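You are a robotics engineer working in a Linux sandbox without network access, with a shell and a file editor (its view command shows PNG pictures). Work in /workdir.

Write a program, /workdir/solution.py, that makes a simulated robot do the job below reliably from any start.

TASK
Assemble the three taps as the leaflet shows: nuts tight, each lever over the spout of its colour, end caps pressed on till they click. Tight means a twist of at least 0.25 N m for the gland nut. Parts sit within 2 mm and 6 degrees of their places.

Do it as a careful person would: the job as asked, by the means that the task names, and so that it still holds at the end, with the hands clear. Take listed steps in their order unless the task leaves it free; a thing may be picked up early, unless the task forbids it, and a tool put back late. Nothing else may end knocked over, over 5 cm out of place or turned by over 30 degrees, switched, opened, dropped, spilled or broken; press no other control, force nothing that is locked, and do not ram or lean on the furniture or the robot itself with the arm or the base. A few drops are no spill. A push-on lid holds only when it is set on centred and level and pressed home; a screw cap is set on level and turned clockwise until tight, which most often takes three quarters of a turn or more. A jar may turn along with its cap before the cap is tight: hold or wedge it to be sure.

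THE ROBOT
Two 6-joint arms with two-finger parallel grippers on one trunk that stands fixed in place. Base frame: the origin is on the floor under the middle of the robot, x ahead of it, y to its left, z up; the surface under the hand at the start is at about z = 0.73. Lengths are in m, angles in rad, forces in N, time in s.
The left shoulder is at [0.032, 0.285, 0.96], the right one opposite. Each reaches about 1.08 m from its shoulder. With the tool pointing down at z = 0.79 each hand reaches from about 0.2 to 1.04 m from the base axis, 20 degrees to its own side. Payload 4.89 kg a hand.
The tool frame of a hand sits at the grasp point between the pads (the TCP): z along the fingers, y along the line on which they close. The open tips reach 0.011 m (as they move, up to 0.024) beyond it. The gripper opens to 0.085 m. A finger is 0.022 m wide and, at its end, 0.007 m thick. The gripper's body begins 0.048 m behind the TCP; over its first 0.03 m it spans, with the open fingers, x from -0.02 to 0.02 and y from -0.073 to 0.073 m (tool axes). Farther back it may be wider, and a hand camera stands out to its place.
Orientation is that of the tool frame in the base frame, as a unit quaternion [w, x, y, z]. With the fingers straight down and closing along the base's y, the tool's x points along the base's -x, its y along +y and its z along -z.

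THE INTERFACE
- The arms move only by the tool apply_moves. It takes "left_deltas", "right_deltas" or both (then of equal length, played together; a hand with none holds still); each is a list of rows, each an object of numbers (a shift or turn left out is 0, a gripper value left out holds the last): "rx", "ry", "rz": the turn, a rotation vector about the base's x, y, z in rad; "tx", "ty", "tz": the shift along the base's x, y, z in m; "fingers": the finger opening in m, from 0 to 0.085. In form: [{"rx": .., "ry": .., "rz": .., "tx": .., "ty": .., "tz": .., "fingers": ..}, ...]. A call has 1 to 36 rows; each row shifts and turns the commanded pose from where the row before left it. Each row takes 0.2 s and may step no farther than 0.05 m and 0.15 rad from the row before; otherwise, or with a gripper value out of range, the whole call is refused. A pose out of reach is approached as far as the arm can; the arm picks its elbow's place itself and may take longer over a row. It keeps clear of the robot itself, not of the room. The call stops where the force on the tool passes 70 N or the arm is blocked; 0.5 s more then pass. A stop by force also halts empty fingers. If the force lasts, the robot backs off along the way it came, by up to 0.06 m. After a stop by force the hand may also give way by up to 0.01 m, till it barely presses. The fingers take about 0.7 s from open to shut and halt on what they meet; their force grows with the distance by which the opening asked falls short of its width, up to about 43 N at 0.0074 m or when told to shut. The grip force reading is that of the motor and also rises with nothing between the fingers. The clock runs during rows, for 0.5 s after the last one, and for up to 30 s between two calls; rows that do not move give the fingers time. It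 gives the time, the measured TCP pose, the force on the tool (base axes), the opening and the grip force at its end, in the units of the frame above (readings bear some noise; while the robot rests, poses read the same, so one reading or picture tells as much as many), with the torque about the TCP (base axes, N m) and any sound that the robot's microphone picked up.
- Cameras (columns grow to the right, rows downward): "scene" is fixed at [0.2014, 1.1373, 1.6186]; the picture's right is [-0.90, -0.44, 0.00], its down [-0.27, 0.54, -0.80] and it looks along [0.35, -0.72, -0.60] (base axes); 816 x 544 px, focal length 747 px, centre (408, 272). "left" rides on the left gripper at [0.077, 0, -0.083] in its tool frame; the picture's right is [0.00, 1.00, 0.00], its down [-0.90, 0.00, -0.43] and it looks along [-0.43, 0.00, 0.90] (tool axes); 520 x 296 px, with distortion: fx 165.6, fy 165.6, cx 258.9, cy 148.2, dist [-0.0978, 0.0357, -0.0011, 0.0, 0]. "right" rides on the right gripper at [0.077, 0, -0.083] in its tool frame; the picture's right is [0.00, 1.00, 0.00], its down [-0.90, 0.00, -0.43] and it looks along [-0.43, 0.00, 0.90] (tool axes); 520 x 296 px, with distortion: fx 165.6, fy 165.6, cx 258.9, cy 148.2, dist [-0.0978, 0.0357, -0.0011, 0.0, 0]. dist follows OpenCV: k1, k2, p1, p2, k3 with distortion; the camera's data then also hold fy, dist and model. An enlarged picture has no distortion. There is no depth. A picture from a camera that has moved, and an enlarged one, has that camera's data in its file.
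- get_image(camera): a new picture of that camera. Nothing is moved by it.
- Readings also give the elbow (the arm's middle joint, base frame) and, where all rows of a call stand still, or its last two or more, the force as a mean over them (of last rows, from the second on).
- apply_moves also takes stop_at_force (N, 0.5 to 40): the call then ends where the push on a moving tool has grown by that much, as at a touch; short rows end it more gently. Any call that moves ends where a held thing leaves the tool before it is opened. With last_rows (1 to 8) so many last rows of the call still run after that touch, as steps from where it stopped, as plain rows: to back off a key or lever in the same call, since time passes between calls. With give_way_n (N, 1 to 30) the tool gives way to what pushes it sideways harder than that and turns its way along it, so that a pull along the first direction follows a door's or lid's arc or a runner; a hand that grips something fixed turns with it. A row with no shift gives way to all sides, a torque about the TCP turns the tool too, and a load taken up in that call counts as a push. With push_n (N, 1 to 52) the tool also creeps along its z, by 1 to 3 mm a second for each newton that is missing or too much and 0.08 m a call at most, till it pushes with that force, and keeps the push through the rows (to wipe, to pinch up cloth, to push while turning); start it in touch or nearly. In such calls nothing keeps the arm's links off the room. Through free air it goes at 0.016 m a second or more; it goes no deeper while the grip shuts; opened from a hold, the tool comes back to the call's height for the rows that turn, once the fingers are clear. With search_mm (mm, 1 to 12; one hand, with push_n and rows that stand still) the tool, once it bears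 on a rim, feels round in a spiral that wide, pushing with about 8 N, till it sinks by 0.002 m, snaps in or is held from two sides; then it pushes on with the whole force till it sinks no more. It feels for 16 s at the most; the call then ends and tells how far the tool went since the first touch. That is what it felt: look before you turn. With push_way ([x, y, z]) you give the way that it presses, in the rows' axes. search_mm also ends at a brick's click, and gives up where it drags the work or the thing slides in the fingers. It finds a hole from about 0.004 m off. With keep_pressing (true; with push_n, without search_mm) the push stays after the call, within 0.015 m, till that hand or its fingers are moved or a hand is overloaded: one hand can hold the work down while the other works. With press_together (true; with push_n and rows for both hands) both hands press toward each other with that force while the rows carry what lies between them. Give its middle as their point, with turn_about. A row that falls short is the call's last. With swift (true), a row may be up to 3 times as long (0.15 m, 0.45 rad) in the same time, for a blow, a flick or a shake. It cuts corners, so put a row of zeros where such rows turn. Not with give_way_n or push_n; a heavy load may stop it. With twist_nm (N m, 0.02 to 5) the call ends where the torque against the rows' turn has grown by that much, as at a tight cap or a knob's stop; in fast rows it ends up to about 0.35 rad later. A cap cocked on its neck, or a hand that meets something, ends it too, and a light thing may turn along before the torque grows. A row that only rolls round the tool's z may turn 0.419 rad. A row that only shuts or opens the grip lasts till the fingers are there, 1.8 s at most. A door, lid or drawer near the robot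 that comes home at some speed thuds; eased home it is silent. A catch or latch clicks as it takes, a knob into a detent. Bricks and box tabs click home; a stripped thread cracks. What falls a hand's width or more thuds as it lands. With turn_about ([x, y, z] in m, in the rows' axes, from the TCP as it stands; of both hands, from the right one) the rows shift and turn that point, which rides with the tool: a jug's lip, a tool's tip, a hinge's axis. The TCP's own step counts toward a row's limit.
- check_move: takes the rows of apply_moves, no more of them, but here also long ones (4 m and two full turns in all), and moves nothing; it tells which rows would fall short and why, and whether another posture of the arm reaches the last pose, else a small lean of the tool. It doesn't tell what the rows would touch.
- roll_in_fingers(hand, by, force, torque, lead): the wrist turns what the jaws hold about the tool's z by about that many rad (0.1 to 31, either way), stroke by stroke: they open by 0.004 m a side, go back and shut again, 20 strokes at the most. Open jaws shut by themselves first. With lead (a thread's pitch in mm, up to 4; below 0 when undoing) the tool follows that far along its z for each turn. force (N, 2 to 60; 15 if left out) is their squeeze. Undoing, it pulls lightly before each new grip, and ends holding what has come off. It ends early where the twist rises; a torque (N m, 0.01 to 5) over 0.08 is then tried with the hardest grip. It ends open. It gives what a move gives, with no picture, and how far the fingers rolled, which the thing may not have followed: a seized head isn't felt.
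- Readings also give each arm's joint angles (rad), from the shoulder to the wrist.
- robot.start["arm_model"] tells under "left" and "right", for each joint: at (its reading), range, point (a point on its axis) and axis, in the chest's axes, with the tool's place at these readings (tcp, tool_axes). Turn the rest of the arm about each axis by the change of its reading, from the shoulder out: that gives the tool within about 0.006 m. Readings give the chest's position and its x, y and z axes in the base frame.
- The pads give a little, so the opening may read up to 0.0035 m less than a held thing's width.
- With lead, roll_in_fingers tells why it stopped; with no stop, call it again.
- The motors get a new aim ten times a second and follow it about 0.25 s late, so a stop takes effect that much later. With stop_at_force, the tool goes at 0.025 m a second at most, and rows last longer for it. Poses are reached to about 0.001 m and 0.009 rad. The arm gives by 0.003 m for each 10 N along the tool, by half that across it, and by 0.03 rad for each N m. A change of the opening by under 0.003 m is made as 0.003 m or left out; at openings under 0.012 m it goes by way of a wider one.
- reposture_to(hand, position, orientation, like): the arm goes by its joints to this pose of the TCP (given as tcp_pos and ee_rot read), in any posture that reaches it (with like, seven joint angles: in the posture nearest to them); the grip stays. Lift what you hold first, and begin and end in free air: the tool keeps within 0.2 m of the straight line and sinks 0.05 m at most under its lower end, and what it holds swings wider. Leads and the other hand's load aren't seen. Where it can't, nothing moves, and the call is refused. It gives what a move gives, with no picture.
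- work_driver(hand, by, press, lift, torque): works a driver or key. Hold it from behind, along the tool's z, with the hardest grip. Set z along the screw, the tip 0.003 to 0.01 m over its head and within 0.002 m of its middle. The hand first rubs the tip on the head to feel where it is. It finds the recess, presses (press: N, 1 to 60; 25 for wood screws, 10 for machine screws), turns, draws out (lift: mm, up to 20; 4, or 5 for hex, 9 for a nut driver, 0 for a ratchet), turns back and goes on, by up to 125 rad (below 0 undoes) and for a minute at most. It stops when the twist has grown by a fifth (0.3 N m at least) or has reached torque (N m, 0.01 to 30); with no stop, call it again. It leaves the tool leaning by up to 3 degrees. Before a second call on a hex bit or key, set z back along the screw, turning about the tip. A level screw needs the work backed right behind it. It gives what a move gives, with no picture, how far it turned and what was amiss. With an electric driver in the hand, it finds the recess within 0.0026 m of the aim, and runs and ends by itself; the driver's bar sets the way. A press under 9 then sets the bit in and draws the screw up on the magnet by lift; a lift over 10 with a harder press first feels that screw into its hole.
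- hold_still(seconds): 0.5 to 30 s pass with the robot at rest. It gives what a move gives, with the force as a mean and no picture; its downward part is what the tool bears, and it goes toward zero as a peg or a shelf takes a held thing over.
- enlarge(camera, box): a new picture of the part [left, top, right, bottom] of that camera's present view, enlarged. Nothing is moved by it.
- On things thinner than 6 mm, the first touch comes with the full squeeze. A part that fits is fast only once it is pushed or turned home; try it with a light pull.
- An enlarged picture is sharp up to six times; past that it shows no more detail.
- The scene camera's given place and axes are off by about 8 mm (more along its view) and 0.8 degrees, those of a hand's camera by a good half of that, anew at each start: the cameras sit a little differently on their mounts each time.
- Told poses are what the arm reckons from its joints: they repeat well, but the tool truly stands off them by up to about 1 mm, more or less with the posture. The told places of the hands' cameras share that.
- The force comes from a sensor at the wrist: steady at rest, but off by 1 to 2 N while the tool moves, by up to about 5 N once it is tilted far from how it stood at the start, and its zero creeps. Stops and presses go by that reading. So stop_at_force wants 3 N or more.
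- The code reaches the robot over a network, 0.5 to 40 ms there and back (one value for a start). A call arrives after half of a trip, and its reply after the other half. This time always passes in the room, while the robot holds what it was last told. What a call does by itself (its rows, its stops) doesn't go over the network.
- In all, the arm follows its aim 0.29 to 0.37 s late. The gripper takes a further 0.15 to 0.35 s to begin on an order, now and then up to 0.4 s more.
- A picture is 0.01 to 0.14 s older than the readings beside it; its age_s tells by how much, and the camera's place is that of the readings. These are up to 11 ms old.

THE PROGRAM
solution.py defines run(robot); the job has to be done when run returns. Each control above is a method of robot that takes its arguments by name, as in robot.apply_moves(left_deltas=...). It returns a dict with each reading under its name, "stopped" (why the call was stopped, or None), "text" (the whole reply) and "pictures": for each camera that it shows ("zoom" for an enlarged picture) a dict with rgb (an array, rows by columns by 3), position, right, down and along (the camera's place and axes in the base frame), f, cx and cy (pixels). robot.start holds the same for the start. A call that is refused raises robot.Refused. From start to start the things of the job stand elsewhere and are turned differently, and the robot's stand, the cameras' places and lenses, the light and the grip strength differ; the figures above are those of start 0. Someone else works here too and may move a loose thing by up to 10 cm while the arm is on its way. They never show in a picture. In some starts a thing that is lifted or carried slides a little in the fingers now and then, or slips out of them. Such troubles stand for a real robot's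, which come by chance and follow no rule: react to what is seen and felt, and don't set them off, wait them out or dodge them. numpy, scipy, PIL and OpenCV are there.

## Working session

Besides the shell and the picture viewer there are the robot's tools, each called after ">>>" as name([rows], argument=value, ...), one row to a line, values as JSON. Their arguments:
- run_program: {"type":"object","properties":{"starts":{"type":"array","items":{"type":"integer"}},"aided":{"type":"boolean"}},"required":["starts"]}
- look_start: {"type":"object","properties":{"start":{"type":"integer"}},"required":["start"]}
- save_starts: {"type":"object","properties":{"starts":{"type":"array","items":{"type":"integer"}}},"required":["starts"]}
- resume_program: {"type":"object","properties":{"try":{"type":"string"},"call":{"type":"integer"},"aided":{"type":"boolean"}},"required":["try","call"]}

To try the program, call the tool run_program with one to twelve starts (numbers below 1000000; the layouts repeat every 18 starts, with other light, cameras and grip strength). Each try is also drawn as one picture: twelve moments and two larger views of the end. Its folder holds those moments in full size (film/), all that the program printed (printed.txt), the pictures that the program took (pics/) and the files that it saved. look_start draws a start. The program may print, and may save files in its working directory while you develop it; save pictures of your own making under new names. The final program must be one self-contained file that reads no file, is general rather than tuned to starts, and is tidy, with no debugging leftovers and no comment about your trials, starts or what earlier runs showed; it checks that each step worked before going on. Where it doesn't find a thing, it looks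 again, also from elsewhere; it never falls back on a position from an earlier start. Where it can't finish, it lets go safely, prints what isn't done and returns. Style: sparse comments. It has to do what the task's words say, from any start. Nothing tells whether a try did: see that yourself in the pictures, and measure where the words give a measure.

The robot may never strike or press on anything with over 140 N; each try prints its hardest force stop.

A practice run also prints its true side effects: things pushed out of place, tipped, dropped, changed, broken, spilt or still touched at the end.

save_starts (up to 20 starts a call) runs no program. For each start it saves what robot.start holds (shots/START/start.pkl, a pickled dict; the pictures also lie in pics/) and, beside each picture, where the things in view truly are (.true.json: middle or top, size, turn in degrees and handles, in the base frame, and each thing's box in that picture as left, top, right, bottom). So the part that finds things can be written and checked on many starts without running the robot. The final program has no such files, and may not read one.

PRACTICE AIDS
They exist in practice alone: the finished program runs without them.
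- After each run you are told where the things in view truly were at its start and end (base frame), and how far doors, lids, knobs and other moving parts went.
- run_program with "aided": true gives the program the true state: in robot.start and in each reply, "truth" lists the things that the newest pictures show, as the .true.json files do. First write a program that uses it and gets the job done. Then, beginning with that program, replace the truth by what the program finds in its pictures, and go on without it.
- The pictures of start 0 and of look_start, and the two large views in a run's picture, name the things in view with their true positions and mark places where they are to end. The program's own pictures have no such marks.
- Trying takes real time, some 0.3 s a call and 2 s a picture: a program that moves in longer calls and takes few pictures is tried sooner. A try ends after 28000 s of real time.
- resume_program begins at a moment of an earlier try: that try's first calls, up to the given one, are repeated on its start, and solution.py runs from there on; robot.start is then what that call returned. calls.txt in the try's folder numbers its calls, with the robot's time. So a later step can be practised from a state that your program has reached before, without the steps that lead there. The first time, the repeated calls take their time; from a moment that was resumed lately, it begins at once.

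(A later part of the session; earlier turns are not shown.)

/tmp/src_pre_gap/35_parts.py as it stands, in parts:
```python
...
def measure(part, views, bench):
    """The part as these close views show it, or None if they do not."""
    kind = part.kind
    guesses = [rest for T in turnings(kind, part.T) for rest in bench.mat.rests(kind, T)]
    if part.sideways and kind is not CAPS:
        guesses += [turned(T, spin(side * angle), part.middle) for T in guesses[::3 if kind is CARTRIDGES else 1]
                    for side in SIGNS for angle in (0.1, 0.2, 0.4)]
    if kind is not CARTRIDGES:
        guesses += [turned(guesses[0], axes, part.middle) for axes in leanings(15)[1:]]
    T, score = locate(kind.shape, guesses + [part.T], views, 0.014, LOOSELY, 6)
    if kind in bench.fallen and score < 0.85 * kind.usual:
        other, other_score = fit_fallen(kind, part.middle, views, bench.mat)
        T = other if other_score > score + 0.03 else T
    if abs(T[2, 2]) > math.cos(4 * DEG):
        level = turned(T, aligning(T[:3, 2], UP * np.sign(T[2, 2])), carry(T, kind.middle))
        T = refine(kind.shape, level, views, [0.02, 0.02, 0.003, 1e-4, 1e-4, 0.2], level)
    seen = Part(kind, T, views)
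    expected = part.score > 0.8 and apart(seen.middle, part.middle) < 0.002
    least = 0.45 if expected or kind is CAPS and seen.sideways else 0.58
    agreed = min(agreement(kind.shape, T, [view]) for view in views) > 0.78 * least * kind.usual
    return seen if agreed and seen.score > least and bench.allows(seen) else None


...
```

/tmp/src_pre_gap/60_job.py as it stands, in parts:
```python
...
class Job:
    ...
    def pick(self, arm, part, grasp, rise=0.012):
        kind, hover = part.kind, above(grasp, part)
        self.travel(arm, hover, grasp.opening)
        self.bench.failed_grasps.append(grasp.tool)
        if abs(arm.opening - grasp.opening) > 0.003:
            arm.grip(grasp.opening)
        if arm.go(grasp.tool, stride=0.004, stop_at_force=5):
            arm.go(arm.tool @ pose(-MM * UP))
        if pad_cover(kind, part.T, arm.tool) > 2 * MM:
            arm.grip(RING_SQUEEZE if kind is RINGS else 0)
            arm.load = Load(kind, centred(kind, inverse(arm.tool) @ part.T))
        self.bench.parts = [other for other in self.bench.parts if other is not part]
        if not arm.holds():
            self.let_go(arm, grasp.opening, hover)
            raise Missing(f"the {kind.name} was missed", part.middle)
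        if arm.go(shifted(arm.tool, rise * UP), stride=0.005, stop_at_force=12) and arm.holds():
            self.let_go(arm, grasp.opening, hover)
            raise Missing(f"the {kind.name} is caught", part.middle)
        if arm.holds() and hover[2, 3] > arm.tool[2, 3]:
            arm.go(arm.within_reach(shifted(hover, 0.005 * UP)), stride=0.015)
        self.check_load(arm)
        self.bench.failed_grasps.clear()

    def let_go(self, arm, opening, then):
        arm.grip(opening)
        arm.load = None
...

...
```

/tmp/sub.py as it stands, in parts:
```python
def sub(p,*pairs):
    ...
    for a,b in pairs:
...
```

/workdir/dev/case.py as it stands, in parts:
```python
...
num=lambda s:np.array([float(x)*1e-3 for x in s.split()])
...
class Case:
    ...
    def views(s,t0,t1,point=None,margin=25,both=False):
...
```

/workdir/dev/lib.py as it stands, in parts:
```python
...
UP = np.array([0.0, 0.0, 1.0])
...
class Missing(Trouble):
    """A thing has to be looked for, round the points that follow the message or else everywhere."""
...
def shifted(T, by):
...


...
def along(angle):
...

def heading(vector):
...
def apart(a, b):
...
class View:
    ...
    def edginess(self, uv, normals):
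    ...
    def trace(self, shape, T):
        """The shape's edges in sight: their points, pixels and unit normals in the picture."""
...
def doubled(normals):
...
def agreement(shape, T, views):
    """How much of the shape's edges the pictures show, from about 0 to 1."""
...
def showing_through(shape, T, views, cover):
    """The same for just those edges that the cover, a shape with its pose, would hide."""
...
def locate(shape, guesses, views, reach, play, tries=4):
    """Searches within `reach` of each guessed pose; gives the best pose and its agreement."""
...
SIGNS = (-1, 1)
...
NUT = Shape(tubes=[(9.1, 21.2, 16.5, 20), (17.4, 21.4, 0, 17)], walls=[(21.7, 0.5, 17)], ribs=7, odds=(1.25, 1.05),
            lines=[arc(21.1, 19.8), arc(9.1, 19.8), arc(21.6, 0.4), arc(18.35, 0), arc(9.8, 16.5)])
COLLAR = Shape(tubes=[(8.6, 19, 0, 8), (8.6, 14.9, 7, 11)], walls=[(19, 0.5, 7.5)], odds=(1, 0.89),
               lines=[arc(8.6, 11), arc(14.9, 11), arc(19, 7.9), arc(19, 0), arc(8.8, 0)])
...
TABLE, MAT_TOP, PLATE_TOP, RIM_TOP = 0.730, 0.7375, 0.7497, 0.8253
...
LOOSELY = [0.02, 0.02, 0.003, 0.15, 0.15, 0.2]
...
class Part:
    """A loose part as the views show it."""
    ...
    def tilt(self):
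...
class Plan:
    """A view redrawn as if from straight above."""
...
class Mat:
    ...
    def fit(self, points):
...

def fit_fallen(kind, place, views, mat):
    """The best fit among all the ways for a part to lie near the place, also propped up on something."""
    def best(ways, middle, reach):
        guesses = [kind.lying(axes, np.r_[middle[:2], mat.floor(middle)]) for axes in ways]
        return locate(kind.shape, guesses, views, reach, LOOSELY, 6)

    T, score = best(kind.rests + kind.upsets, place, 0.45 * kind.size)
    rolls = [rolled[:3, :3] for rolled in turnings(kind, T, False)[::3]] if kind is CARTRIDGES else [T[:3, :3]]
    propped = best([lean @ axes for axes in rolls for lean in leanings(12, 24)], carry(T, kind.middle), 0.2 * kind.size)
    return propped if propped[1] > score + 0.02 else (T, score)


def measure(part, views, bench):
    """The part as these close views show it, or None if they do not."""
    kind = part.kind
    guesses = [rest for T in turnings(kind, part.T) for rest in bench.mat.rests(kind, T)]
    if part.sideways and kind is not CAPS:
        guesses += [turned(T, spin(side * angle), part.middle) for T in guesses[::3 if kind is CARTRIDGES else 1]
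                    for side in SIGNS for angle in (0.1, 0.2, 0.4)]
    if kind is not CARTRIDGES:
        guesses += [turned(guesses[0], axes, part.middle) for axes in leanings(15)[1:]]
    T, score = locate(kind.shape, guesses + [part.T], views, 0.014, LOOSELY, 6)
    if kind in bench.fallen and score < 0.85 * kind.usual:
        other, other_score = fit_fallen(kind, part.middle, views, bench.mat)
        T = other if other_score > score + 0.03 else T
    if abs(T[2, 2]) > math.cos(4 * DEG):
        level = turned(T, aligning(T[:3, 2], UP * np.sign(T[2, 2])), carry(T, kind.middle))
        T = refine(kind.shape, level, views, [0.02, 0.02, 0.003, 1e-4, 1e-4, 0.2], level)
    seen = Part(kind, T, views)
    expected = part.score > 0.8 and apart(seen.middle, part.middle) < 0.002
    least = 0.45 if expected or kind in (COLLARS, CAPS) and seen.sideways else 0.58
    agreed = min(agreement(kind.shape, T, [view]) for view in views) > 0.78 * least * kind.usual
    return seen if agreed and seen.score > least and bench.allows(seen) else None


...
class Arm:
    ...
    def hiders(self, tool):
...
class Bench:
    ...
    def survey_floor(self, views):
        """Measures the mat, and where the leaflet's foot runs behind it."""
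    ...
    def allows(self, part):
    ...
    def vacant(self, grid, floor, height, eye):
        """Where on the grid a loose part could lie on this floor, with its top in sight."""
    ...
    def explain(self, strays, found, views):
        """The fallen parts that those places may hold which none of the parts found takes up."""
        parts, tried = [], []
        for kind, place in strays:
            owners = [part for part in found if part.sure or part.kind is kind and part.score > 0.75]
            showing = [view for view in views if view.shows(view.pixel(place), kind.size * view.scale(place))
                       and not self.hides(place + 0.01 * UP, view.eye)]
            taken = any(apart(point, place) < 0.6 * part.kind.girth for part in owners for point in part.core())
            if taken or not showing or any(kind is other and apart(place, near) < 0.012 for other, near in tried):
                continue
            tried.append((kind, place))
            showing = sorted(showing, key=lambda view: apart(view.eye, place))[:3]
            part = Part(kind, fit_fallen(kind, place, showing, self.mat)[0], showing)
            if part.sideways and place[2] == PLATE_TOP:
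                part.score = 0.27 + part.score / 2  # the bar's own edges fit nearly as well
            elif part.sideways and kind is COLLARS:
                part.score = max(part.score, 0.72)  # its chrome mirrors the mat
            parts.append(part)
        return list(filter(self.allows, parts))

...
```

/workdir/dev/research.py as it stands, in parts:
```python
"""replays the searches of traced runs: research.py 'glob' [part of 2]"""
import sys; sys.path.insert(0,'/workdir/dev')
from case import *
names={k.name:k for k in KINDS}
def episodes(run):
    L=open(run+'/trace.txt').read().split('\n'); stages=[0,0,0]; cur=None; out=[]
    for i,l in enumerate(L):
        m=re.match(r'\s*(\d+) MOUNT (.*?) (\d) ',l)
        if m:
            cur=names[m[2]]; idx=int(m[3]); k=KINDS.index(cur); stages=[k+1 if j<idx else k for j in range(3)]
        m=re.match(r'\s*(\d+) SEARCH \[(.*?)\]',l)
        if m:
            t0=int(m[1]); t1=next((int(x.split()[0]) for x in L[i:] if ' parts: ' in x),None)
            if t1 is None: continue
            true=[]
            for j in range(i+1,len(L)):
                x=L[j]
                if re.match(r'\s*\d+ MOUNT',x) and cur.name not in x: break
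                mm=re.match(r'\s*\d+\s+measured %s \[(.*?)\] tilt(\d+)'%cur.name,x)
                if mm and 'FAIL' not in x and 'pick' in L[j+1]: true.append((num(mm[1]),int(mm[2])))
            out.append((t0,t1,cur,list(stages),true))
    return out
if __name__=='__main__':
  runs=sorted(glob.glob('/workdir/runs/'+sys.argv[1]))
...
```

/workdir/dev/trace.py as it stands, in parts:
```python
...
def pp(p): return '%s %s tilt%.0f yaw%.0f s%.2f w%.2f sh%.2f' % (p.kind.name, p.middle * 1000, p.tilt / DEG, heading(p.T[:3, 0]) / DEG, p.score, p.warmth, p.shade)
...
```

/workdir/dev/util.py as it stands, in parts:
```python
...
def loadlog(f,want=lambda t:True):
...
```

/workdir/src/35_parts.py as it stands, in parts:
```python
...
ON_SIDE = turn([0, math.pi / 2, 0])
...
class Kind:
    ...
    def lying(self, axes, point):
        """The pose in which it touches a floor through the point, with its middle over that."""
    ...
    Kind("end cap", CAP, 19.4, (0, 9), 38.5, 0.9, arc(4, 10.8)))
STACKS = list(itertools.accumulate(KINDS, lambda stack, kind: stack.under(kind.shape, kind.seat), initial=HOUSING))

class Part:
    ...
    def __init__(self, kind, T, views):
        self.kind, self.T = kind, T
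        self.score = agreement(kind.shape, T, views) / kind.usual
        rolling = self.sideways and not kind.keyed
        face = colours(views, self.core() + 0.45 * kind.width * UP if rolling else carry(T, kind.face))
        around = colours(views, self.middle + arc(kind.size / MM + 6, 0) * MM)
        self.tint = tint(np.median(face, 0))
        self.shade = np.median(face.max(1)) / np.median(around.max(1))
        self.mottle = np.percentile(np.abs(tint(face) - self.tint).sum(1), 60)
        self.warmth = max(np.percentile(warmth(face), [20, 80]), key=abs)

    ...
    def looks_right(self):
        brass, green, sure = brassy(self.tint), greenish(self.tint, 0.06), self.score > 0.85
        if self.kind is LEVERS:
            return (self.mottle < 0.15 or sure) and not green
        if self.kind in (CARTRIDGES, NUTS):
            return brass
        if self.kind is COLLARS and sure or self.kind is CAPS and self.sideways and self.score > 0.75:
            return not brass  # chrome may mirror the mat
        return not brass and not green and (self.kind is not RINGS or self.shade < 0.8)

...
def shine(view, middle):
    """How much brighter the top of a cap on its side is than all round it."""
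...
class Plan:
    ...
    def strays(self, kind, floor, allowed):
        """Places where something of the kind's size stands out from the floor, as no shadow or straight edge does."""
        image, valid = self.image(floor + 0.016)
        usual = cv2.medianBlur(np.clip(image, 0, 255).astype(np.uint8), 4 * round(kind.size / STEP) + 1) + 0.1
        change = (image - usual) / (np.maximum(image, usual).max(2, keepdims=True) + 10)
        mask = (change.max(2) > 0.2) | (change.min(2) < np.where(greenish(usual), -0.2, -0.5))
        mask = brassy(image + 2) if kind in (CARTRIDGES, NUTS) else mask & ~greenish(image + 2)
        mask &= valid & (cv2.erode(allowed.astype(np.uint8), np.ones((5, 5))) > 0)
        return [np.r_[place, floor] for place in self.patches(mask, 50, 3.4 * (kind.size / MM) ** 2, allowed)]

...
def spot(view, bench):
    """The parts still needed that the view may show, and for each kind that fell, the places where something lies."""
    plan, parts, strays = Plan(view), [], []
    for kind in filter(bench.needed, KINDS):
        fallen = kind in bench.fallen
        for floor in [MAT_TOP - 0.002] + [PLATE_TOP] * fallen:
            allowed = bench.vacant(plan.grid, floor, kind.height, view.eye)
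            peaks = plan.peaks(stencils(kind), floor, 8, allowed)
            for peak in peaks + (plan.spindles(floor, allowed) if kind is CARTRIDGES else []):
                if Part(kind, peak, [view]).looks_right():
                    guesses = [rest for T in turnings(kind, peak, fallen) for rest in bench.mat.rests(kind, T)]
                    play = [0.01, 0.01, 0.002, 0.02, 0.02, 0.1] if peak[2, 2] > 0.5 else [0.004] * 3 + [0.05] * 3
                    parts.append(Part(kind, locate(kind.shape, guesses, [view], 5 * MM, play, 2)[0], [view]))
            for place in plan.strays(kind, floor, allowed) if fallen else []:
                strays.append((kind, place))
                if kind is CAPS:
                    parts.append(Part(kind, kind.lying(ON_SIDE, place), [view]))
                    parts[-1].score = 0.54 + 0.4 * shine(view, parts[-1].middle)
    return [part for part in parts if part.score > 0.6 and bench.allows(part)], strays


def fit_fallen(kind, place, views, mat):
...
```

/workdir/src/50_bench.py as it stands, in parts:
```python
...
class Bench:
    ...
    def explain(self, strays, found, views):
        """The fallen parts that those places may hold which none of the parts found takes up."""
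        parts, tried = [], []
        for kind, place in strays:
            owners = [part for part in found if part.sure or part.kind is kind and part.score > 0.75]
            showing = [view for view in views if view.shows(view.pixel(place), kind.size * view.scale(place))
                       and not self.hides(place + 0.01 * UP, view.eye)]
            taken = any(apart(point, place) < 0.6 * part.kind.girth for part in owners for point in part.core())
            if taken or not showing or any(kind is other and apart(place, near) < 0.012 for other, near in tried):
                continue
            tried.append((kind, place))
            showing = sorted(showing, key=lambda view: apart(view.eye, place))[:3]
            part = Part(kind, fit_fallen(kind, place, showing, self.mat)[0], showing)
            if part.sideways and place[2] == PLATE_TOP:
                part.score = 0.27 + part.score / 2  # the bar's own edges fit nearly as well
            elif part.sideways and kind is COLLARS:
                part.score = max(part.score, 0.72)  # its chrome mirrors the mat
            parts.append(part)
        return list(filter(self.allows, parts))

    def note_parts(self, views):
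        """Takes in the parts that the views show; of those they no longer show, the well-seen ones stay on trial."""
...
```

View /tmp/m.png

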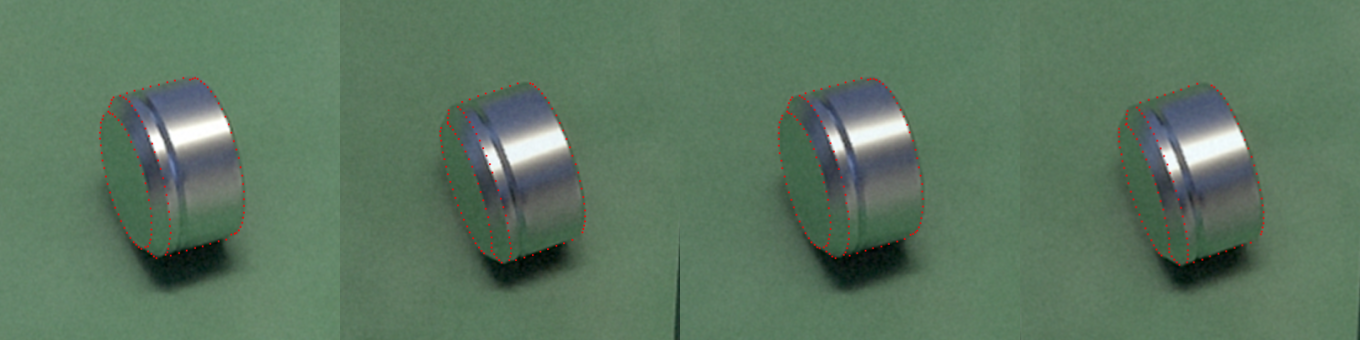

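```bash
cd /workdir && python3 - <<'E'
import sys; sys.path.insert(0,'/tmp')
from sub import sub
sub('35_parts.py',
('def fit_fallen(kind, place, views, mat):','def fit_fallen(kind, place, views, mat, tries):'),
('return locate(kind.shape, guesses, views, reach, LOOSELY, 6)','return locate(kind.shape, guesses, views, reach, LOOSELY, tries)'),
('''    T, score = best(kind.rests + kind.upsets, place, 0.45 * kind.size)
''','''    fits = [best(ways, place, 0.45 * kind.size) for ways in (kind.rests, kind.upsets) if ways]
    T, score = max(fits, key=lambda fit: fit[1])
'''),
('fit_fallen(kind, part.middle, views, bench.mat)','fit_fallen(kind, part.middle, views, bench.mat, 40)'),
('kind in (COLLARS, CAPS) and seen.sideways','kind is CAPS and seen.sideways'))
sub('50_bench.py',('fit_fallen(kind, place, showing, self.mat)','fit_fallen(kind, place, showing, self.mat, 5)'))
E
dev/build.sh dev/trace.py; cat > /tmp/stat.py <<'E'
import sys; sys.path.insert(0,'/workdir/dev')
from research import *
import lib
def minor(kind,T,views):
    tot=0; vec=0; n=0; lo=[]
    for v in views:
        _,uv,nn=v.trace(kind.shape,T); w=v.edginess(uv,nn)
        if not len(w): continue
        d=doubled(nn); main=(d*w.clip(0)).sum(); main/=abs(main)+1e-9
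        c=(1-(d*np.conj(main)).real)/2
        lo.append(((w*c).sum(),c.sum(),len(w)))
    a=np.sum(lo,0); return a[0]/a[1]/kind.usual,a[1]/a[2]
def clutter(kind,T,views):
    long=T[:3,1] if kind is LEVERS else np.cross(T[:3,2],UP)
    return max(agreement(kind.shape,shifted(T,s*1.2*kind.size*along(heading(long))),views)/kind.usual for s in SIGNS)
if __name__=='__main__':
  out=[]
  for run in sorted(glob.glob('/workdir/runs/045_start*')+glob.glob('/workdir/runs/044_start32[023]'))[int(sys.argv[1])::2]:
    name=run.split('/')[-1]; L=open(run+'/trace.txt').read().split('\n'); eps=[]
    if name.startswith('045'):
        for i,l in enumerate(L):
            m=re.match(r'\s*(\d+) LAID (.*?) \[(.*?)\]',l)
            if m and names[m[2]] in (COLLARS,LEVERS,CAPS): eps.append((int(m[1]),next(int(x.split()[0]) for x in L[i:] if ' parts: ' in x),names[m[2]],[0,0,0],[(num(m[3]),90)]))
    else: eps=[e for e in episodes(run) if e[2] in (RINGS,COLLARS)][-2:]
    for t0,t1,kind,stages,true in eps:
        if name=='044_start322' and t0>1400: true=[(np.array([.742,.042,.756]),90)]
        if name=='044_start323': true=[]
        c=Case(name,stages,[kind]); b=c.bench; b.survey_floor(c.views(0,60,both=True)); vs=c.views(t0,t1+1,both=name.startswith('045'))
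        known=[num(m[2]) for x in L if (m:=re.match(r'\s*(\d+) {6}(?:.*?) \[(.*?)\] tilt(\d+) .*? s(\S+)',x)) and int(m[1])==t1 and int(m[3])<20 and float(m[4])>0.78]
        strays=[]
        for v in vs:
            plan=Plan(v)
            for floor in (MAT_TOP-.002,PLATE_TOP):
                strays+=[(kind,p) for p in plan.strays(kind,floor,b.vacant(plan.grid,floor,kind.height,v.eye)) if all(apart(p,q)>.028 for q in known)]
        f=lib.fit_fallen; t=time.time()
        def g(k,place,vv,mat,tries):
            r=f(k,place,vv,mat,tries); p=Part(k,r[0],vv)
            tr=any(apart(p.middle,q)<.015 and a>45 for q,a in true) and kind is not LEVERS
            if b.allows(p) or tr: print(name[-3:],t0,'P' if place[2]==PLATE_TOP else 'm',len(vv),pp(p),'minor %.2f %.2f'%minor(k,p.T,vv),'clut %.2f'%clutter(k,p.T,vv),'<<< %s'%b.allows(p) if tr else '',flush=True)
            return r
        lib.fit_fallen=g; b.explain(strays,[],vs); lib.fit_fallen=f
        print('   ',name,kind.name,len(strays),'strays %.0f s'%(time.time()-t),flush=True)
E
(timeout 550 python3 /tmp/stat.py 0 > /tmp/rs0.txt 2>&1 & timeout 550 python3 /tmp/stat.py 1 > /tmp/rs1.txt 2>&1; wait); cat /tmp/rs0.txt /tmp/rs1.txt | awk '/<<</ || /strays/ || /Error/ || /File/ {print; next} {for(i=1;i<=NF;i++) if($i ~ /^s[01]\.[0-9]+$/ && substr($i,2)+0>=0.4) print}' | sed -E 's/ w-?[0-9.]+ sh[0-9.]+//' | cut -c1-130
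```

```text
320 620 m 3 sealing ring [861. 332. 752.] tilt96 ax67 s0.87 minor 0.71 0.20 clut 0.09 <<< True
320 620 P 2 sealing ring [819. 121. 763.] tilt74 ax18 s0.49 minor 0.05 0.25 clut 0.20 
    044_start320 sealing ring 13 strays 16 s
320 699 m 3 sealing ring [862. 334. 753.] tilt87 ax72 s0.88 minor 1.03 0.10 clut 0.16 <<< True
    044_start320 sealing ring 10 strays 11 s
323 825 m 1 sealing ring [878. -60. 752.] tilt91 ax10 s0.78 minor -0.70 0.09 clut 0.66 
323 825 P 1 sealing ring [754. 115. 764.] tilt110 ax83 s0.78 minor 0.14 0.09 clut 0.91 
323 825 P 1 sealing ring [763. 214. 765.] tilt106 ax102 s0.81 minor 0.07 0.10 clut 0.61 
    044_start323 sealing ring 8 strays 10 s
323 864 P 2 sealing ring [763. 213. 763.] tilt101 ax95 s0.59 minor 0.19 0.17 clut 0.47 
    044_start323 sealing ring 11 strays 20 s
343 371 P 1 lever [756. 174. 762.] tilt96 ax179 s0.79 minor 0.01 0.00 clut 0.66 
343 371 P 1 lever [848. -28. 751.] tilt25 ax168 s0.41 minor 0.36 0.22 clut 0.33 
343 371 P 2 lever [754.  96. 763.] tilt96 ax179 s0.77 minor 0.01 0.00 clut 0.66 
343 371 P 2 lever [851. 107. 767.] tilt65 ax-1 s0.89 minor 0.48 0.00 clut 0.42 
343 371 P 1 lever [756. 198. 764.] tilt96 ax179 s0.75 minor 0.01 0.00 clut 0.66 
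343 371 P 1 lever [851. 206. 766.] tilt71 ax-4 s0.75 minor 0.01 0.01 clut 0.41 
    045_start343 lever 17 strays 26 s
343 520 m 3 collar [666.  95. 757.] tilt90 ax129 s0.57 minor 0.43 0.11 clut 0.10 <<< True
343 520 P 3 collar [755. 203. 765.] tilt96 ax179 s0.40 minor -0.03 0.21 clut 0.47 
343 520 P 1 collar [755. 217. 769.] tilt84 ax-1 s0.74 minor -0.40 0.04 clut 0.79 
343 520 m 2 collar [ 773. -117.  750.] tilt29 ax34 s0.44 minor 0.35 0.44 clut -0.02 
343 520 P 2 collar [751.  18. 769.] tilt84 ax-1 s0.84 minor -0.33 0.03 clut 0.56 
343 520 P 2 collar [753.  87. 769.] tilt84 ax-1 s0.82 minor -0.46 0.06 clut 0.79 
343 520 P 3 collar [755. 194. 768.] tilt84 ax-1 s0.50 minor -0.02 0.24 clut 0.53 
    045_start343 collar 19 strays 24 s
345 301 m 3 collar [581.  61. 756.] tilt89 ax119 s0.43 minor 0.37 0.09 clut 0.17 <<< True
345 301 P 2 collar [673.  54. 767.] tilt85 ax-1 s0.74 minor 0.40 0.06 clut 0.62 
345 301 P 1 collar [772.  83. 765.] tilt41 ax-18 s0.59 minor 0.46 0.35 clut -0.05 
345 301 P 3 collar [672. 153. 767.] tilt96 ax180 s0.45 minor -0.02 0.16 clut 0.42 
345 301 P 2 collar [769. 172. 768.] tilt113 ax-180 s0.70 minor -0.06 0.04 clut 0.40 
345 301 m 3 collar [579.  60. 763.] tilt91 ax-61 s0.42 minor 0.33 0.09 clut 0.14 <<< True
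345 301 P 2 collar [672. 244. 767.] tilt84 ax0 s0.40 minor 0.06 0.27 clut 0.41 
345 301 P 1 collar [767. 266. 769.] tilt82 ax9 s0.69 minor 0.14 0.21 clut 0.16 
    045_start345 collar 18 strays 28 s
345 431 m 3 end cap [589. -18. 746.] tilt28 ax75 s0.34 minor 0.24 0.49 clut -0.12 <<< True
345 431 P 3 end cap [679.  38. 761.] tilt108 ax-88 s0.43 minor 0.26 0.15 clut 0.46 
345 431 P 2 end cap [771.  36. 758.] tilt93 ax-89 s0.41 minor 0.22 0.15 clut 0.29 
    045_start345 end cap 10 strays 18 s
347 238 m 2 end cap [ 722. -292.  746.] tilt26 ax138 s0.70 minor 0.60 0.41 clut -0.06 
347 238 m 3 end cap [684. -46. 741.] tilt36 ax-84 s0.49 minor 0.37 0.46 clut -0.12 <<< True
347 238 m 1 end cap [ 885. -285.  747.] tilt38 ax132 s0.74 minor 0.74 0.18 clut 0.00 
347 238 P 2 end cap [873.  23. 760.] tilt63 ax9 s0.57 minor -0.19 0.09 clut 0.60 
347 238 P 3 end cap [773.  78. 756.] tilt102 ax175 s0.42 minor -0.08 0.16 clut 0.37 
    045_start347 end cap 15 strays 22 s
347 529 P 2 lever [773.  78. 762.] tilt93 ax-177 s0.52 minor 0.47 0.00 clut 0.43 
347 529 P 2 lever [867.  99. 762.] tilt13 ax-141 s0.59 minor -0.29 0.16 clut 0.22 
347 529 P 1 lever [771. 201. 763.] tilt96 ax-180 s0.79 minor 0.19 0.00 clut 0.74 
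    045_start347 lever 15 strays 22 s
322 1506 m 1 collar [741.  42. 756.] tilt91 ax170 s0.69 minor 0.65 0.22 clut 0.15 <<< True
322 1506 m 1 collar [914.  38. 750.] tilt23 ax-130 s0.48 minor 0.34 0.49 clut -0.13 
322 1506 P 2 collar [819.  62. 773.] tilt107 ax168 s0.53 minor 0.33 0.11 clut 0.25 
322 1506 m 1 collar [974. 152. 750.] tilt61 ax-1 s0.74 minor -0.53 0.05 clut 0.73 
322 1506 P 1 collar [866.  60. 769.] tilt75 ax-1 s0.92 minor 0.53 0.06 clut 0.87 
322 1506 P 2 collar [763.  77. 756.] tilt109 ax179 s0.93 minor -0.12 0.03 clut 0.77 
322 1506 P 3 collar [762. 141. 764.] tilt77 ax0 s0.47 minor -0.19 0.18 clut 0.51 
322 1506 P 3 collar [771. 256. 764.] tilt87 ax-172 s0.43 minor -0.05 0.19 clut 0.29 
322 1506 P 1 collar [864. 289. 769.] tilt86 ax-39 s0.88 minor -0.59 0.06 clut 0.43 
322 1506 P 2 collar [797. 324. 769.] tilt88 ax-2 s0.41 minor 0.74 0.04 clut 0.27 
    044_start322 collar 16 strays 23 s
322 1579 P 3 collar [787. 348. 769.] tilt89 ax-91 s0.43 minor -0.11 0.16 clut 0.34 
322 1579 m 1 collar [741.  43. 757.] tilt89 ax169 s0.80 minor 0.99 0.06 clut 0.49 <<< True
322 1579 m 2 collar [623. 180. 756.] tilt96 ax-1 s0.74 minor 0.14 0.06 clut 0.72 
322 1579 P 1 collar [781.  65. 769.] tilt88 ax-85 s0.50 minor 0.52 0.36 clut 0.13 
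322 1579 P 2 collar [770. 154. 769.] tilt83 ax179 s0.74 minor 0.33 0.05 clut 0.59 
322 1579 P 1 collar [880. 202. 770.] tilt75 ax-1 s0.89 minor -0.53 0.06 clut 0.89 
322 1579 P 2 collar [871. 325. 770.] tilt75 ax-0 s0.81 minor -0.07 0.06 clut 0.89 
322 1579 m 2 collar [625. 270. 757.] tilt84 ax179 s0.83 minor -0.41 0.06 clut 0.79 
322 1579 m 1 collar [977. 308. 750.] tilt61 ax-1 s0.70 minor -0.61 0.05 clut 0.72 
322 1579 m 1 collar [1013.  349.  749.] tilt56 ax-2 s0.89 minor -0.19 0.04 clut 0.93 
322 1579 P 3 collar [770. 232. 764.] tilt83 ax179 s0.51 minor 0.06 0.19 clut 0.53 
322 1579 P 2 collar [871. 325. 769.] tilt75 ax-1 s0.82 minor -0.08 0.06 clut 0.89 
322 1579 P 3 collar [872. 335. 769.] tilt105 ax179 s0.52 minor -0.14 0.12 clut 0.65 
    044_start322 collar 21 strays 36 s
342 362 m 2 lever [572.  13. 750.] tilt96 ax-178 s0.49 minor 0.23 0.00 clut 0.29 
342 362 P 2 lever [763. -22. 779.] tilt84 ax-76 s0.41 minor 0.34 0.02 clut 0.09 
342 362 P 2 lever [777.  28. 758.] tilt10 ax39 s0.41 minor 0.39 0.24 clut 0.11 
342 362 P 3 lever [703.  67. 750.] tilt11 ax178 s0.40 minor -0.06 0.18 clut 0.15 
342 362 P 2 lever [786. 110. 764.] tilt99 ax-174 s0.55 minor 0.12 0.02 clut 0.29 
342 362 P 1 lever [755. 210. 760.] tilt25 ax165 s0.78 minor 0.21 0.15 clut -0.04 
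    045_start342 lever 20 strays 47 s
342 568 m 3 collar [ 679. -131.  759.] tilt90 ax-153 s0.68 minor 0.71 0.18 clut -0.01 <<< True
342 568 m 3 collar [725. -19. 763.] tilt69 ax19 s0.66 minor 0.15 0.09 clut 0.41 
342 568 P 3 collar [756. -23. 766.] tilt88 ax109 s0.60 minor 0.13 0.07 clut 0.24 
342 568 m 1 collar [ 868. -380.  750.] tilt86 ax28 s1.09 minor -0.85 0.03 clut 0.89 
342 568 P 3 collar [751. -24. 766.] tilt92 ax-70 s0.62 minor 0.28 0.06 clut 0.28 
342 568 m 1 collar [960.  28. 749.] tilt92 ax113 s0.74 minor 0.85 0.05 clut 0.20 
342 568 m 1 collar [963.  70. 749.] tilt50 ax-1 s0.94 minor 0.02 0.05 clut 0.96 
342 568 m 1 collar [623.  18. 756.] tilt90 ax170 s0.46 minor 0.05 0.05 clut -0.00 
342 568 P 2 collar [758.  74. 770.] tilt109 ax-160 s1.04 minor -0.10 0.05 clut 0.80 
    045_start342 collar 19 strays 30 s
344 233 m 3 end cap [555.  50. 746.] tilt173 ax18 s0.24 minor 0.16 0.53 clut -0.02 <<< True
344 233 P 3 end cap [601. 143. 760.] tilt100 ax-91 s0.40 minor -0.08 0.16 clut 0.34 
344 233 P 1 end cap [692. 266. 760.] tilt70 ax7 s0.57 minor -0.04 0.11 clut 0.49 
    045_start344 end cap 12 strays 11 s
344 537 m 3 lever [ 792. -126.  745.] tilt105 ax90 s0.52 minor -0.04 0.08 clut 0.60 
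344 537 P 1 lever [668. 147. 762.] tilt17 ax-127 s0.55 minor 0.60 0.28 clut 0.37 
344 537 m 3 lever [ 754. -129.  735.] tilt109 ax90 s0.58 minor 0.32 0.02 clut 0.10 
344 537 m 1 lever [836. 150. 742.] tilt101 ax-180 s0.79 minor 0.06 0.00 clut 0.83 
344 537 m 3 lever [ 721. -127.  743.] tilt106 ax90 s0.53 minor 0.24 0.05 clut 0.43 
344 537 P 1 lever [668. 149. 764.] tilt15 ax-134 s0.54 minor 0.70 0.27 clut 0.31 
    045_start344 lever 21 strays 48 s
346 331 P 2 lever [727.  98. 762.] tilt82 ax-83 s0.51 minor 0.49 0.04 clut 0.06 
346 331 P 2 lever [672. 189. 763.] tilt96 ax-179 s0.83 minor 0.00 0.00 clut 0.80 
346 331 P 2 lever [672. 185. 762.] tilt96 ax-179 s0.82 minor 0.06 0.00 clut 0.77 
346 331 P 2 lever [769. 202. 761.] tilt100 ax172 s0.67 minor 0.28 0.03 clut 0.46 
346 331 P 1 lever [670. 302. 763.] tilt96 ax-179 s0.82 minor 0.26 0.00 clut 0.75 
346 331 P 1 lever [765. 308. 762.] tilt91 ax7 s0.77 minor 0.42 0.05 clut 0.14 
    045_start346 lever 10 strays 15 s
346 499 m 3 collar [ 624. -221.  752.] tilt93 ax92 s0.41 minor 0.11 0.15 clut 0.35 
346 499 m 3 collar [ 653. -152.  768.] tilt92 ax-164 s0.57 minor 0.74 0.09 clut 0.08 <<< True
346 499 m 1 collar [ 835. -365.  749.] tilt91 ax-140 s0.75 minor 0.39 0.06 clut 0.93 
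346 499 m 1 collar [937. -41. 749.] tilt91 ax110 s0.72 minor 0.46 0.06 clut 0.92 
346 499 m 2 collar [ 796. -218.  749.] tilt112 ax91 s0.59 minor 0.16 0.07 clut 0.57 
346 499 m 3 collar [ 653. -152.  768.] tilt90 ax-164 s0.62 minor 0.55 0.19 clut 0.01 <<< True
346 499 m 2 collar [ 535. -149.  749.] tilt87 ax-179 s0.67 minor -0.18 0.06 clut 0.70 
    045_start346 collar 15 strays 15 s
```

```bash
cd /workdir && python3 - <<'E'
import sys; sys.path.insert(0,'/tmp')
from sub import sub
sub('35_parts.py',
('''        self.score = agreement(kind.shape, T, views) / kind.usual
''','''        self.score = agreement(kind.shape, T, views) / kind.usual
        if abs(T[2, 2]) < 0.7 and kind not in BRASS:  # any straight edge fits a part on its side, but also further along
            step = 1.5 * kind.size * along(heading(T[:3, 1] if kind is LEVERS else np.cross(T[:3, 2], UP)))
            further = max(agreement(kind.shape, shifted(T, side * step), views) for side in SIGNS)
            self.score -= max(0, further / kind.usual - 0.15)
'''),
('''        if self.kind in (CARTRIDGES, NUTS):''','''        if self.kind in BRASS:'''),
('''if kind in (CARTRIDGES, NUTS) else mask''','''if kind in BRASS else mask'''),
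('''STACKS = list(''','''BRASS = (CARTRIDGES, NUTS)
STACKS = list('''),
('''                strays.append((kind, place))
                if kind is CAPS:
                    parts.append(Part(kind, kind.lying(ON_SIDE, place), [view]))
                    parts[-1].score = 0.54 + 0.4 * shine(view, parts[-1].middle)
''','''                if kind is CAPS:
                    parts.append(Part(kind, kind.lying(ON_SIDE, place), [view]))
                    parts[-1].score = 0.54 + 0.4 * shine(view, parts[-1].middle)
                else:
                    strays.append((kind, place))
'''))
sub('50_bench.py',
('''            if part.sideways and place[2] == PLATE_TOP:
                part.score = 0.27 + part.score / 2  # the bar's own edges fit nearly as well
            elif part.sideways and kind is COLLARS:
                part.score = max(part.score, 0.72)  # its chrome mirrors the mat
''','''            if kind is COLLARS and part.sideways and place[2] < PLATE_TOP:
                part.score = 0.38 + 0.6 * part.score  # its chrome mirrors the mat
'''))
sub('60_job.py',
('''            self.let_go(arm, grasp.opening, hover)
            raise Missing(f"the {kind.name} was missed", part.middle)''','''            self.let_go(arm, grasp.opening, hover)
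            self.bench.doubted.append(part)
            raise Missing(f"the {kind.name} was missed", part.middle)'''))
E
awk 'length>120{print FILENAME": "FNR}' src/*.py; dev/build.sh dev/trace.py; cat > /tmp/t7.py <<'E'
import sys; sys.path.insert(0,'/workdir/dev')
from research import *
eps=[]
for run in sorted(glob.glob('/workdir/runs/045_start*')):
    L=open(run+'/trace.txt').read().split('\n')
    for i,l in enumerate(L):
        m=re.match(r'\s*(\d+) LAID (.*?) \[(.*?)\]',l)
        if m and names[m[2]] in (COLLARS,CAPS): eps.append((run.split('/')[-1],int(m[1]),next(int(x.split()[0]) for x in L[i:] if ' parts: ' in x),names[m[2]],[0,0,0],num(m[3])))
eps+=[('044_start322',1496,1506,COLLARS,[4,4,3],np.array([.742,.042,.756])),('044_start320',699,712,RINGS,[2,2,1],np.array([.862,.332,.754])),('044_start324',1726,1740,LEVERS,[5,4,4],np.array([.705,-.244,.744])),('044_start323',604,612,RINGS,[2,2,1],np.array([1.003,.216,.734]))]
for name,t0,t1,kind,stages,P in eps[int(sys.argv[1])::2]:
    c=Case(name,stages,[kind]); b=c.bench; b.survey_floor(c.views(0,60,both=True)); vs=c.views(t0,t1+1,both=name.startswith('045'))
    t=time.time(); b.note_parts(vs); print(name,kind.name,len(vs),'views %.0f s'%(time.time()-t))
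    for p in b.parts:
        if p.kind is kind: print('    ',pp(p),'<<<' if apart(p.middle,P)<.015 else '',flush=True)
E
(timeout 550 python3 /tmp/t7.py 0 > /tmp/rs0.txt 2>&1 & timeout 550 python3 /tmp/t7.py 1 > /tmp/rs1.txt 2>&1; wait); cat /tmp/rs0.txt /tmp/rs1.txt | cut -c1-120
```

```text
src/35_parts.py: 68
045_start342 collar 4 views 71 s
     collar [744. -76. 744.] tilt0 ax155 s1.10 w0.02 sh1.83 
     collar [960.  28. 749.] tilt92 ax113 s0.82 w-0.14 sh0.22 
     collar [ 679. -131.  759.] tilt90 ax-153 s0.79 w-0.17 sh1.92 <<<
     collar [ 868. -380.  750.] tilt86 ax28 s0.72 w-0.12 sh0.35 
     collar [758.  74. 770.] tilt109 ax-160 s0.70 w-0.04 sh1.48 
     collar [623.  18. 756.] tilt90 ax170 s0.66 w-0.03 sh2.24 
     collar [725. -19. 763.] tilt69 ax19 s0.65 w-0.03 sh1.22 
     collar [ 818. -117.  757.] tilt68 ax-58 s0.62 w-0.11 sh1.01 
     collar [ 875. -281.  757.] tilt88 ax37 s0.56 w-0.08 sh0.97 
045_start344 end cap 4 views 48 s
     end cap [ 559. -120.  743.] tilt0 ax-136 s0.86 w0.01 sh0.98 
     end cap [559.  47. 745.] tilt90 ax0 s0.81 w-0.13 sh2.06 <<<
045_start345 end cap 4 views 46 s
     end cap [ 592. -130.  743.] tilt0 ax-143 s0.91 w0.00 sh2.55 
     end cap [ 612. -227.  743.] tilt0 ax-87 s0.82 w0.08 sh1.25 
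     end cap [589. -15. 745.] tilt90 ax0 s0.80 w-0.10 sh1.66 <<<
045_start347 end cap 4 views 49 s
     end cap [ 694. -153.  743.] tilt0 ax-107 s0.89 w-0.01 sh2.24 
     end cap [686. -50. 745.] tilt90 ax0 s0.74 w-0.23 sh2.40 <<<
     end cap [ 722. -294.  743.] tilt0 ax-174 s0.69 w-0.05 sh0.76 
044_start320 sealing ring 4 views 37 s
     sealing ring [862. 334. 753.] tilt87 ax72 s0.88 w0.03 sh0.54 <<<
044_start323 sealing ring 4 views 57 s
     sealing ring [1001.  216.  733.] tilt0 ax22 s0.81 w-0.03 sh0.27 <<<
     sealing ring [829. 104. 753.] tilt0 ax-177 s0.66 w0.05 sh0.79 
045_start343 collar 4 views 56 s
     collar [918. 102. 743.] tilt0 ax85 s0.82 w-0.14 sh1.89 
     collar [783. 357. 743.] tilt0 ax-26 s0.80 w0.02 sh0.38 
     collar [666.  95. 757.] tilt90 ax129 s0.72 w-0.11 sh1.50 <<<
     collar [751.  18. 769.] tilt84 ax-1 s0.60 w0.02 sh1.27 
045_start345 collar 4 views 71 s
     collar [ 720. -272.  744.] tilt0 ax147 s0.88 w0.01 sh0.58 
     collar [767. 266. 769.] tilt82 ax9 s0.69 w0.06 sh0.97 
     collar [581.  61. 756.] tilt89 ax119 s0.64 w0.06 sh1.15 <<<
     collar [772.  83. 765.] tilt41 ax-18 s0.59 w0.04 sh1.15 
     collar [769. 172. 768.] tilt113 ax-180 s0.55 w0.05 sh1.00 
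045_start346 collar 4 views 76 s
     collar [855.  44. 744.] tilt1 ax-150 s0.78 w-0.09 sh1.19 
     collar [ 653. -152.  768.] tilt90 ax-164 s0.75 w-0.12 sh1.73 <<<
     collar [ 886. -135.  743.] tilt23 ax2 s0.75 w-0.13 sh1.95 
044_start322 collar 4 views 55 s
     collar [768. 326. 768.] tilt97 ax179 s0.94 w0.06 sh1.09 
     collar [860.  70. 767.] tilt51 ax-1 s0.80 w0.02 sh1.12 
     collar [856. 267. 770.] tilt79 ax-2 s0.74 w0.04 sh0.81 
044_start324 lever 4 views 55 s
     lever [ 705. -244.  744.] tilt0 ax136 s1.11 w0.46 sh2.13 <<<
     lever [909. -32. 743.] tilt0 ax158 s0.92 w-0.41 sh1.50 
     lever [737.  -2. 756.] tilt0 ax-145 s0.63 w-0.04 sh1.03 
     lever [956.  -6. 742.] tilt9 ax1 s0.63 w-0.07 sh0.99 
```

```bash
cd /workdir && cat dev/remeasure.py
```

```text
"""re-runs measure() on logged close views: remeasure.py 'glob' [all]"""
import sys,re; sys.path.insert(0,'/workdir/dev')
from util import *
num=lambda s:np.array([float(x)*1e-3 for x in s.split()])
def bench_of(run):
    tr=open(run+'/trace.txt').read()
    m=re.findall(r'mat \[(.*?)\] \[(.*?)\] leaflet \[(.*?)\]',tr)[-1]
    mat = Mat(np.array([[0, 0], [1, 1], [0, 1.]])); mat.T = pose([*num(m[0]), MAT_TOP]); mat.half = num(m[1]) / 2
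    b=Bench(mat); b.leaflet_span=tuple(num(m[2])); return b
def pp(p): return '%s %s tilt%.0f yaw%.0f s%.2f' % (p.kind.name, p.middle * 1000, p.tilt / DEG, heading(p.T[:3, 2]) / DEG, p.score)
if __name__=='__main__':
  ims=[]
  for run in sorted(glob.glob('/workdir/runs/'+sys.argv[1])):
    try: b=bench_of(run); log=loadlog(run+'/log.pkl',lambda t:t.startswith('measure'))
    except Exception as e: print(run,e); continue
    b.fallen=set(KINDS)
    for k,(tag,sh,T,vs) in enumerate(log):
        kind=next(K for K in KINDS if K.name in tag)
        b.mat.bar=next(p for h,p in vs[0].hiders if len(h.blocks)>5)
        old=Part(kind,T,vs)
        if old.score>0.85 and 'FAIL' not in tag: continue
        old.score=min(old.score,0.79)
        t=time.time(); new=measure(old,vs,b)
        changed=(new is None)!=('FAIL' in tag) or new is not None and (apart(new.middle,old.middle)>0.002 or between(new.T[:3,2],T[:3,2])>0.3)
        if changed:
            print(len(ims),run[-12:],k,tag,'|',pp(old),'->',new and pp(new),'%.1fs'%(time.time()-t))
            for v in vs[-1:]:
                im=overlay(v,[(kind.shape,(new or old).T)],1); ims.append(label(cv2.resize(im,(325,185),interpolation=cv2.INTER_AREA),str(len(ims))))
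  if ims: msheet(ims,4)
```

```bash
cd /workdir && python3 - <<'E'
import sys; sys.path.insert(0,'/tmp')
from sub import sub
sub('35_parts.py',("# any straight edge fits a part on its side, but also further along","# a mere straight edge fits as well further along"))
sub('50_bench.py',
('''            if kind is COLLARS and part.sideways and place[2] < PLATE_TOP:
''','''            if part.sideways and place[2] == PLATE_TOP:
                part.score = min(part.score, 0.27 + part.score / 2)  # the bar's own edges fit nearly as well
            elif part.sideways and kind is COLLARS:
'''))
E
awk 'length>120{print FILENAME": "FNR}' src/*.py; dev/build.sh dev/trace.py; cat > /tmp/t8.py <<'E'
import sys; sys.path.insert(0,'/workdir/dev')
from case import *
import lib
P=np.array([.742,.042,.756])
c=Case('044_start322',[4,4,3],[COLLARS]); b=c.bench; b.survey_floor(c.views(0,60,both=True)); vs=c.views(1496,1507)
print([v.n for v in vs])
f=lib.fit_fallen
def g(k,place,vv,mat,tries):
    r=f(k,place,vv,mat,tries); p=Part(k,r[0],vv)
    if apart(place,P)<.05: print((place*1000).round(),len(vv),pp(p),'raw %.2f'%(r[1]/k.usual),b.allows(p),p.tint)
    return r
lib.fit_fallen=g
b.note_parts(vs)
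for p in b.parts: print('    ',pp(p),'<<<' if apart(p.middle,P)<.015 else '',flush=True)
E
python3 /tmp/t8.py & python3 dev/remeasure.py '045_start*'; wait
```

```text
[600, 603, 605, 607]
[738.  44. 736.] 2 collar [741.  43. 755.] tilt90 ax169 s0.28 w-0.07 sh1.58 raw 0.43 True [0.33 0.31 0.36]
[779.  58. 750.] 2 collar [777.  54. 761.] tilt30 ax-101 s0.29 w0.05 sh1.59 raw 0.29 True [0.36 0.32 0.31]
     lever [ 819. -110.  744.] tilt0 ax101 s0.95 w0.07 sh1.76 
     end cap [688. -19. 743.] tilt0 ax-158 s0.89 w0.05 sh2.67 
     end cap [686. -99. 743.] tilt0 ax-160 s0.86 w0.07 sh1.71 
     collar [860.  70. 767.] tilt51 ax-1 s0.80 w0.02 sh1.12 
     collar [768. 326. 768.] tilt97 ax179 s0.74 w0.06 sh1.09 
     collar [856. 267. 770.] tilt79 ax-2 s0.64 w0.04 sh0.81 
0 045_start342 6 measure lever | lever [933.05 111.79 746.16] tilt117 yaw179 s0.48 -> None 11.5s
1 045_start343 4 measure lever | lever [969.56 201.09 741.91] tilt122 yaw179 s0.64 -> None 11.5s
2 045_start344 1 measure end cap FAIL | end cap [549.69  48.18 745.74] tilt30 yaw-4 s0.33 -> end cap [550.76  47.93 747.39] tilt86 yaw-68 s0.67 3.3s
3 045_start344 2 measure end cap FAIL | end cap [549.03  48.27 744.87] tilt32 yaw-2 s0.34 -> end cap [550.48  47.85 747.  ] tilt86 yaw-68 s0.66 3.3s
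4 045_start344 7 measure lever | lever [834.22 148.19 743.81] tilt113 yaw-180 s0.63 -> None 7.4s
5 045_start347 8 measure lever | lever [624.   -43.68 737.06] tilt106 yaw1 s0.12 -> None 8.9s
```

```bash
cd /workdir && sed -i 's/part.score = 0.38 + 0.6 \* part.score/part.score = 0.4 + 0.6 * part.score/' src/50_bench.py && dev/build.sh dev/trace.py && cat > /tmp/n1.py <<'E'
import sys; sys.path.insert(0,'/workdir/dev')
from util import *
import collections
R=collections.defaultdict(list)
for run in sorted(glob.glob('runs/043_start*')):
    for tag,sh,T,vs in loadlog(run+'/log.pkl',lambda t:t in('seated gland nut','held gland nut','tap','measure gland nut','seated collar','seated gland nut FAIL','seated collar FAIL')):
        if tag=='tap':
            if len(sh.tubes)!=len(STACKS[3].tubes) : continue
            new=STACKS[3]; play=[0.02, 0.02, 0.0003, 0.001, 0.001, 0.03]
        elif 'collar' in tag:
            st,tap=vs[0].hiders[-1]
            for v in vs: v.hiders.pop()
            def th(stack):
                below,_=locate(stack,[tap],vs,0.003,[0.002, 0.002, 0.001, 0.001, 0.001, 0.05]); return showing_through(stack,below,vs,(COLLAR,T))
            R[tag].append((th(st),th(STACKS[3]),0)); continue
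        else: new=NUT; play=[0.001, 0.001, 0.004, 0.03, 0.03, 0.1] if 'seated' in tag else [0.01, 0.01, 0.0008, 0.02, 0.02, 0.05]
        T2,s=locate(new,[T],vs,0.002,play)
        R[tag].append((agreement(sh,T,vs),s,apart(T[:3,3],T2[:3,3])*1000))
for k,v in R.items():
    v=np.array(v); print(k,len(v),'old',np.percentile(v[:,0],[0,50,100]),'new',np.percentile(v[:,1],[0,50,100]),'moved',np.percentile(v[:,2],[50,90,100]))
E
python3 /tmp/n1.py & timeout 500 python3 dev/remeasure.py '04[34]_start*' | cut -c1-200; wait
```

```text
measure gland nut 40 old [0.73 0.81 0.85] new [0.77 0.84 0.89] moved [0.19 0.32 0.55]
held gland nut 72 old [0.63 0.72 0.79] new [0.65 0.74 0.84] moved [0.14 0.35 0.68]
seated gland nut 35 old [0.76 0.8  0.84] new [0.77 0.81 0.86] moved [0.08 0.16 0.22]
tap 35 old [0.57 0.64 0.73] new [0.57 0.65 0.74] moved [0.05 0.11 0.28]
seated collar 35 old [0.01 0.14 0.25] new [0.   0.12 0.27] moved [0. 0. 0.]
seated gland nut FAIL 9 old [0.2  0.24 0.26] new [0.12 0.25 0.28] moved [0.76 1.66 2.14]
0 043_start303 22 measure end cap FAIL | end cap [445.17  42.66 727.15] tilt16 yaw-25 s0.28 -> end cap [446.61  42.77 739.34] tilt86 yaw148 s0.75 3.3s
1 043_start303 25 measure end cap FAIL | end cap [447.77  42.38 736.93] tilt18 yaw162 s0.26 -> end cap [446.76  42.73 738.7 ] tilt86 yaw148 s0.71 3.1s
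2 043_start303 32 measure end cap FAIL | end cap [447.73  41.39 737.22] tilt17 yaw131 s0.24 -> end cap [446.62  42.81 739.53] tilt86 yaw148 s0.68 3.1s
3 044_start320 3 measure cartridge FAIL | cartridge [927.6  516.46 778.37] tilt1 yaw149 s0.53 -> cartridge [929.53 513.99 773.59] tilt0 yaw-164 s1.34 0.9s
4 044_start320 18 measure gland nut | gland nut [704.62 220.66 754.91] tilt21 yaw-178 s0.65 -> gland nut [705.01 220.6  754.63] tilt161 yaw2 s0.97 0.8s
5 044_start320 19 measure gland nut | gland nut [634.03 246.48 748.26] tilt0 yaw-30 s0.79 -> gland nut [634.07 246.4  747.73] tilt180 yaw132 s1.01 0.8s
6 044_start320 21 measure gland nut | gland nut [630.45 141.84 748.08] tilt0 yaw-166 s0.76 -> gland nut [630.69 141.74 747.39] tilt180 yaw169 s1.01 0.8s
7 044_start326 15 measure gland nut | gland nut [550.38 480.2  747.88] tilt0 yaw11 s0.76 -> gland nut [550.08 480.23 747.96] tilt180 yaw-176 s0.97 1.2s
8 044_start326 16 measure gland nut | gland nut [657.58 559.69 748.  ] tilt0 yaw-112 s0.79 -> gland nut [657.57 559.77 747.49] tilt180 yaw-120 s1.06 0.6s
9 044_start326 18 measure gland nut | gland nut [664.94 568.86 747.88] tilt0 yaw7 s0.79 -> gland nut [664.74 569.1  747.73] tilt180 yaw-123 s1.01 0.6s
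10 044_start328 13 measure gland nut | gland nut [684.   208.45 761.05] tilt0 yaw120 s0.79 -> gland nut [684.2  208.38 760.39] tilt180 yaw140 s1.03 0.6s
11 044_start328 14 measure gland nut FAIL | gland nut [620.57 183.72 764.91] tilt92 yaw16 s0.19 -> gland nut [630.53 180.99 759.27] tilt90 yaw15 s0.97 0.7s
12 044_start328 21 measure collar | collar [788.06 271.07 758.  ] tilt92 yaw-179 s0.13 -> None 1.0s
13 044_start329 15 measure gland nut | gland nut [778.47 411.72 748.47] tilt0 yaw-179 s0.79 -> gland nut [778.57 411.8  747.89] tilt180 yaw-151 s1.04 0.5s
14 044_start329 19 measure gland nut | gland nut [732.36 372.21 748.6 ] tilt0 yaw-150 s0.79 -> gland nut [732.45 372.44 747.79] tilt180 yaw-100 s1.06 0.6s
15 044_start331 11 measure gland nut | gland nut [689.99 298.98 748.82] tilt0 yaw35 s0.79 -> gland nut [689.91 298.92 748.39] tilt180 yaw-171 s0.99 0.6s
16 044_start331 12 measure gland nut | gland nut [667.51 134.55 748.4 ] tilt0 yaw-168 s0.79 -> gland nut [667.69 134.48 747.6 ] tilt180 yaw136 s1.04 0.6s
17 044_start331 13 measure gland nut | gland nut [668.07 133.64 748.72] tilt0 yaw-17 s0.66 -> gland nut [668.01 133.54 748.7 ] tilt180 yaw101 s0.84 6.4s
18 044_start331 14 measure gland nut | gland nut [667.49 132.98 748.2 ] tilt0 yaw102 s0.79 -> gland nut [667.46 132.99 747.95] tilt180 yaw159 s0.99 0.6s
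```

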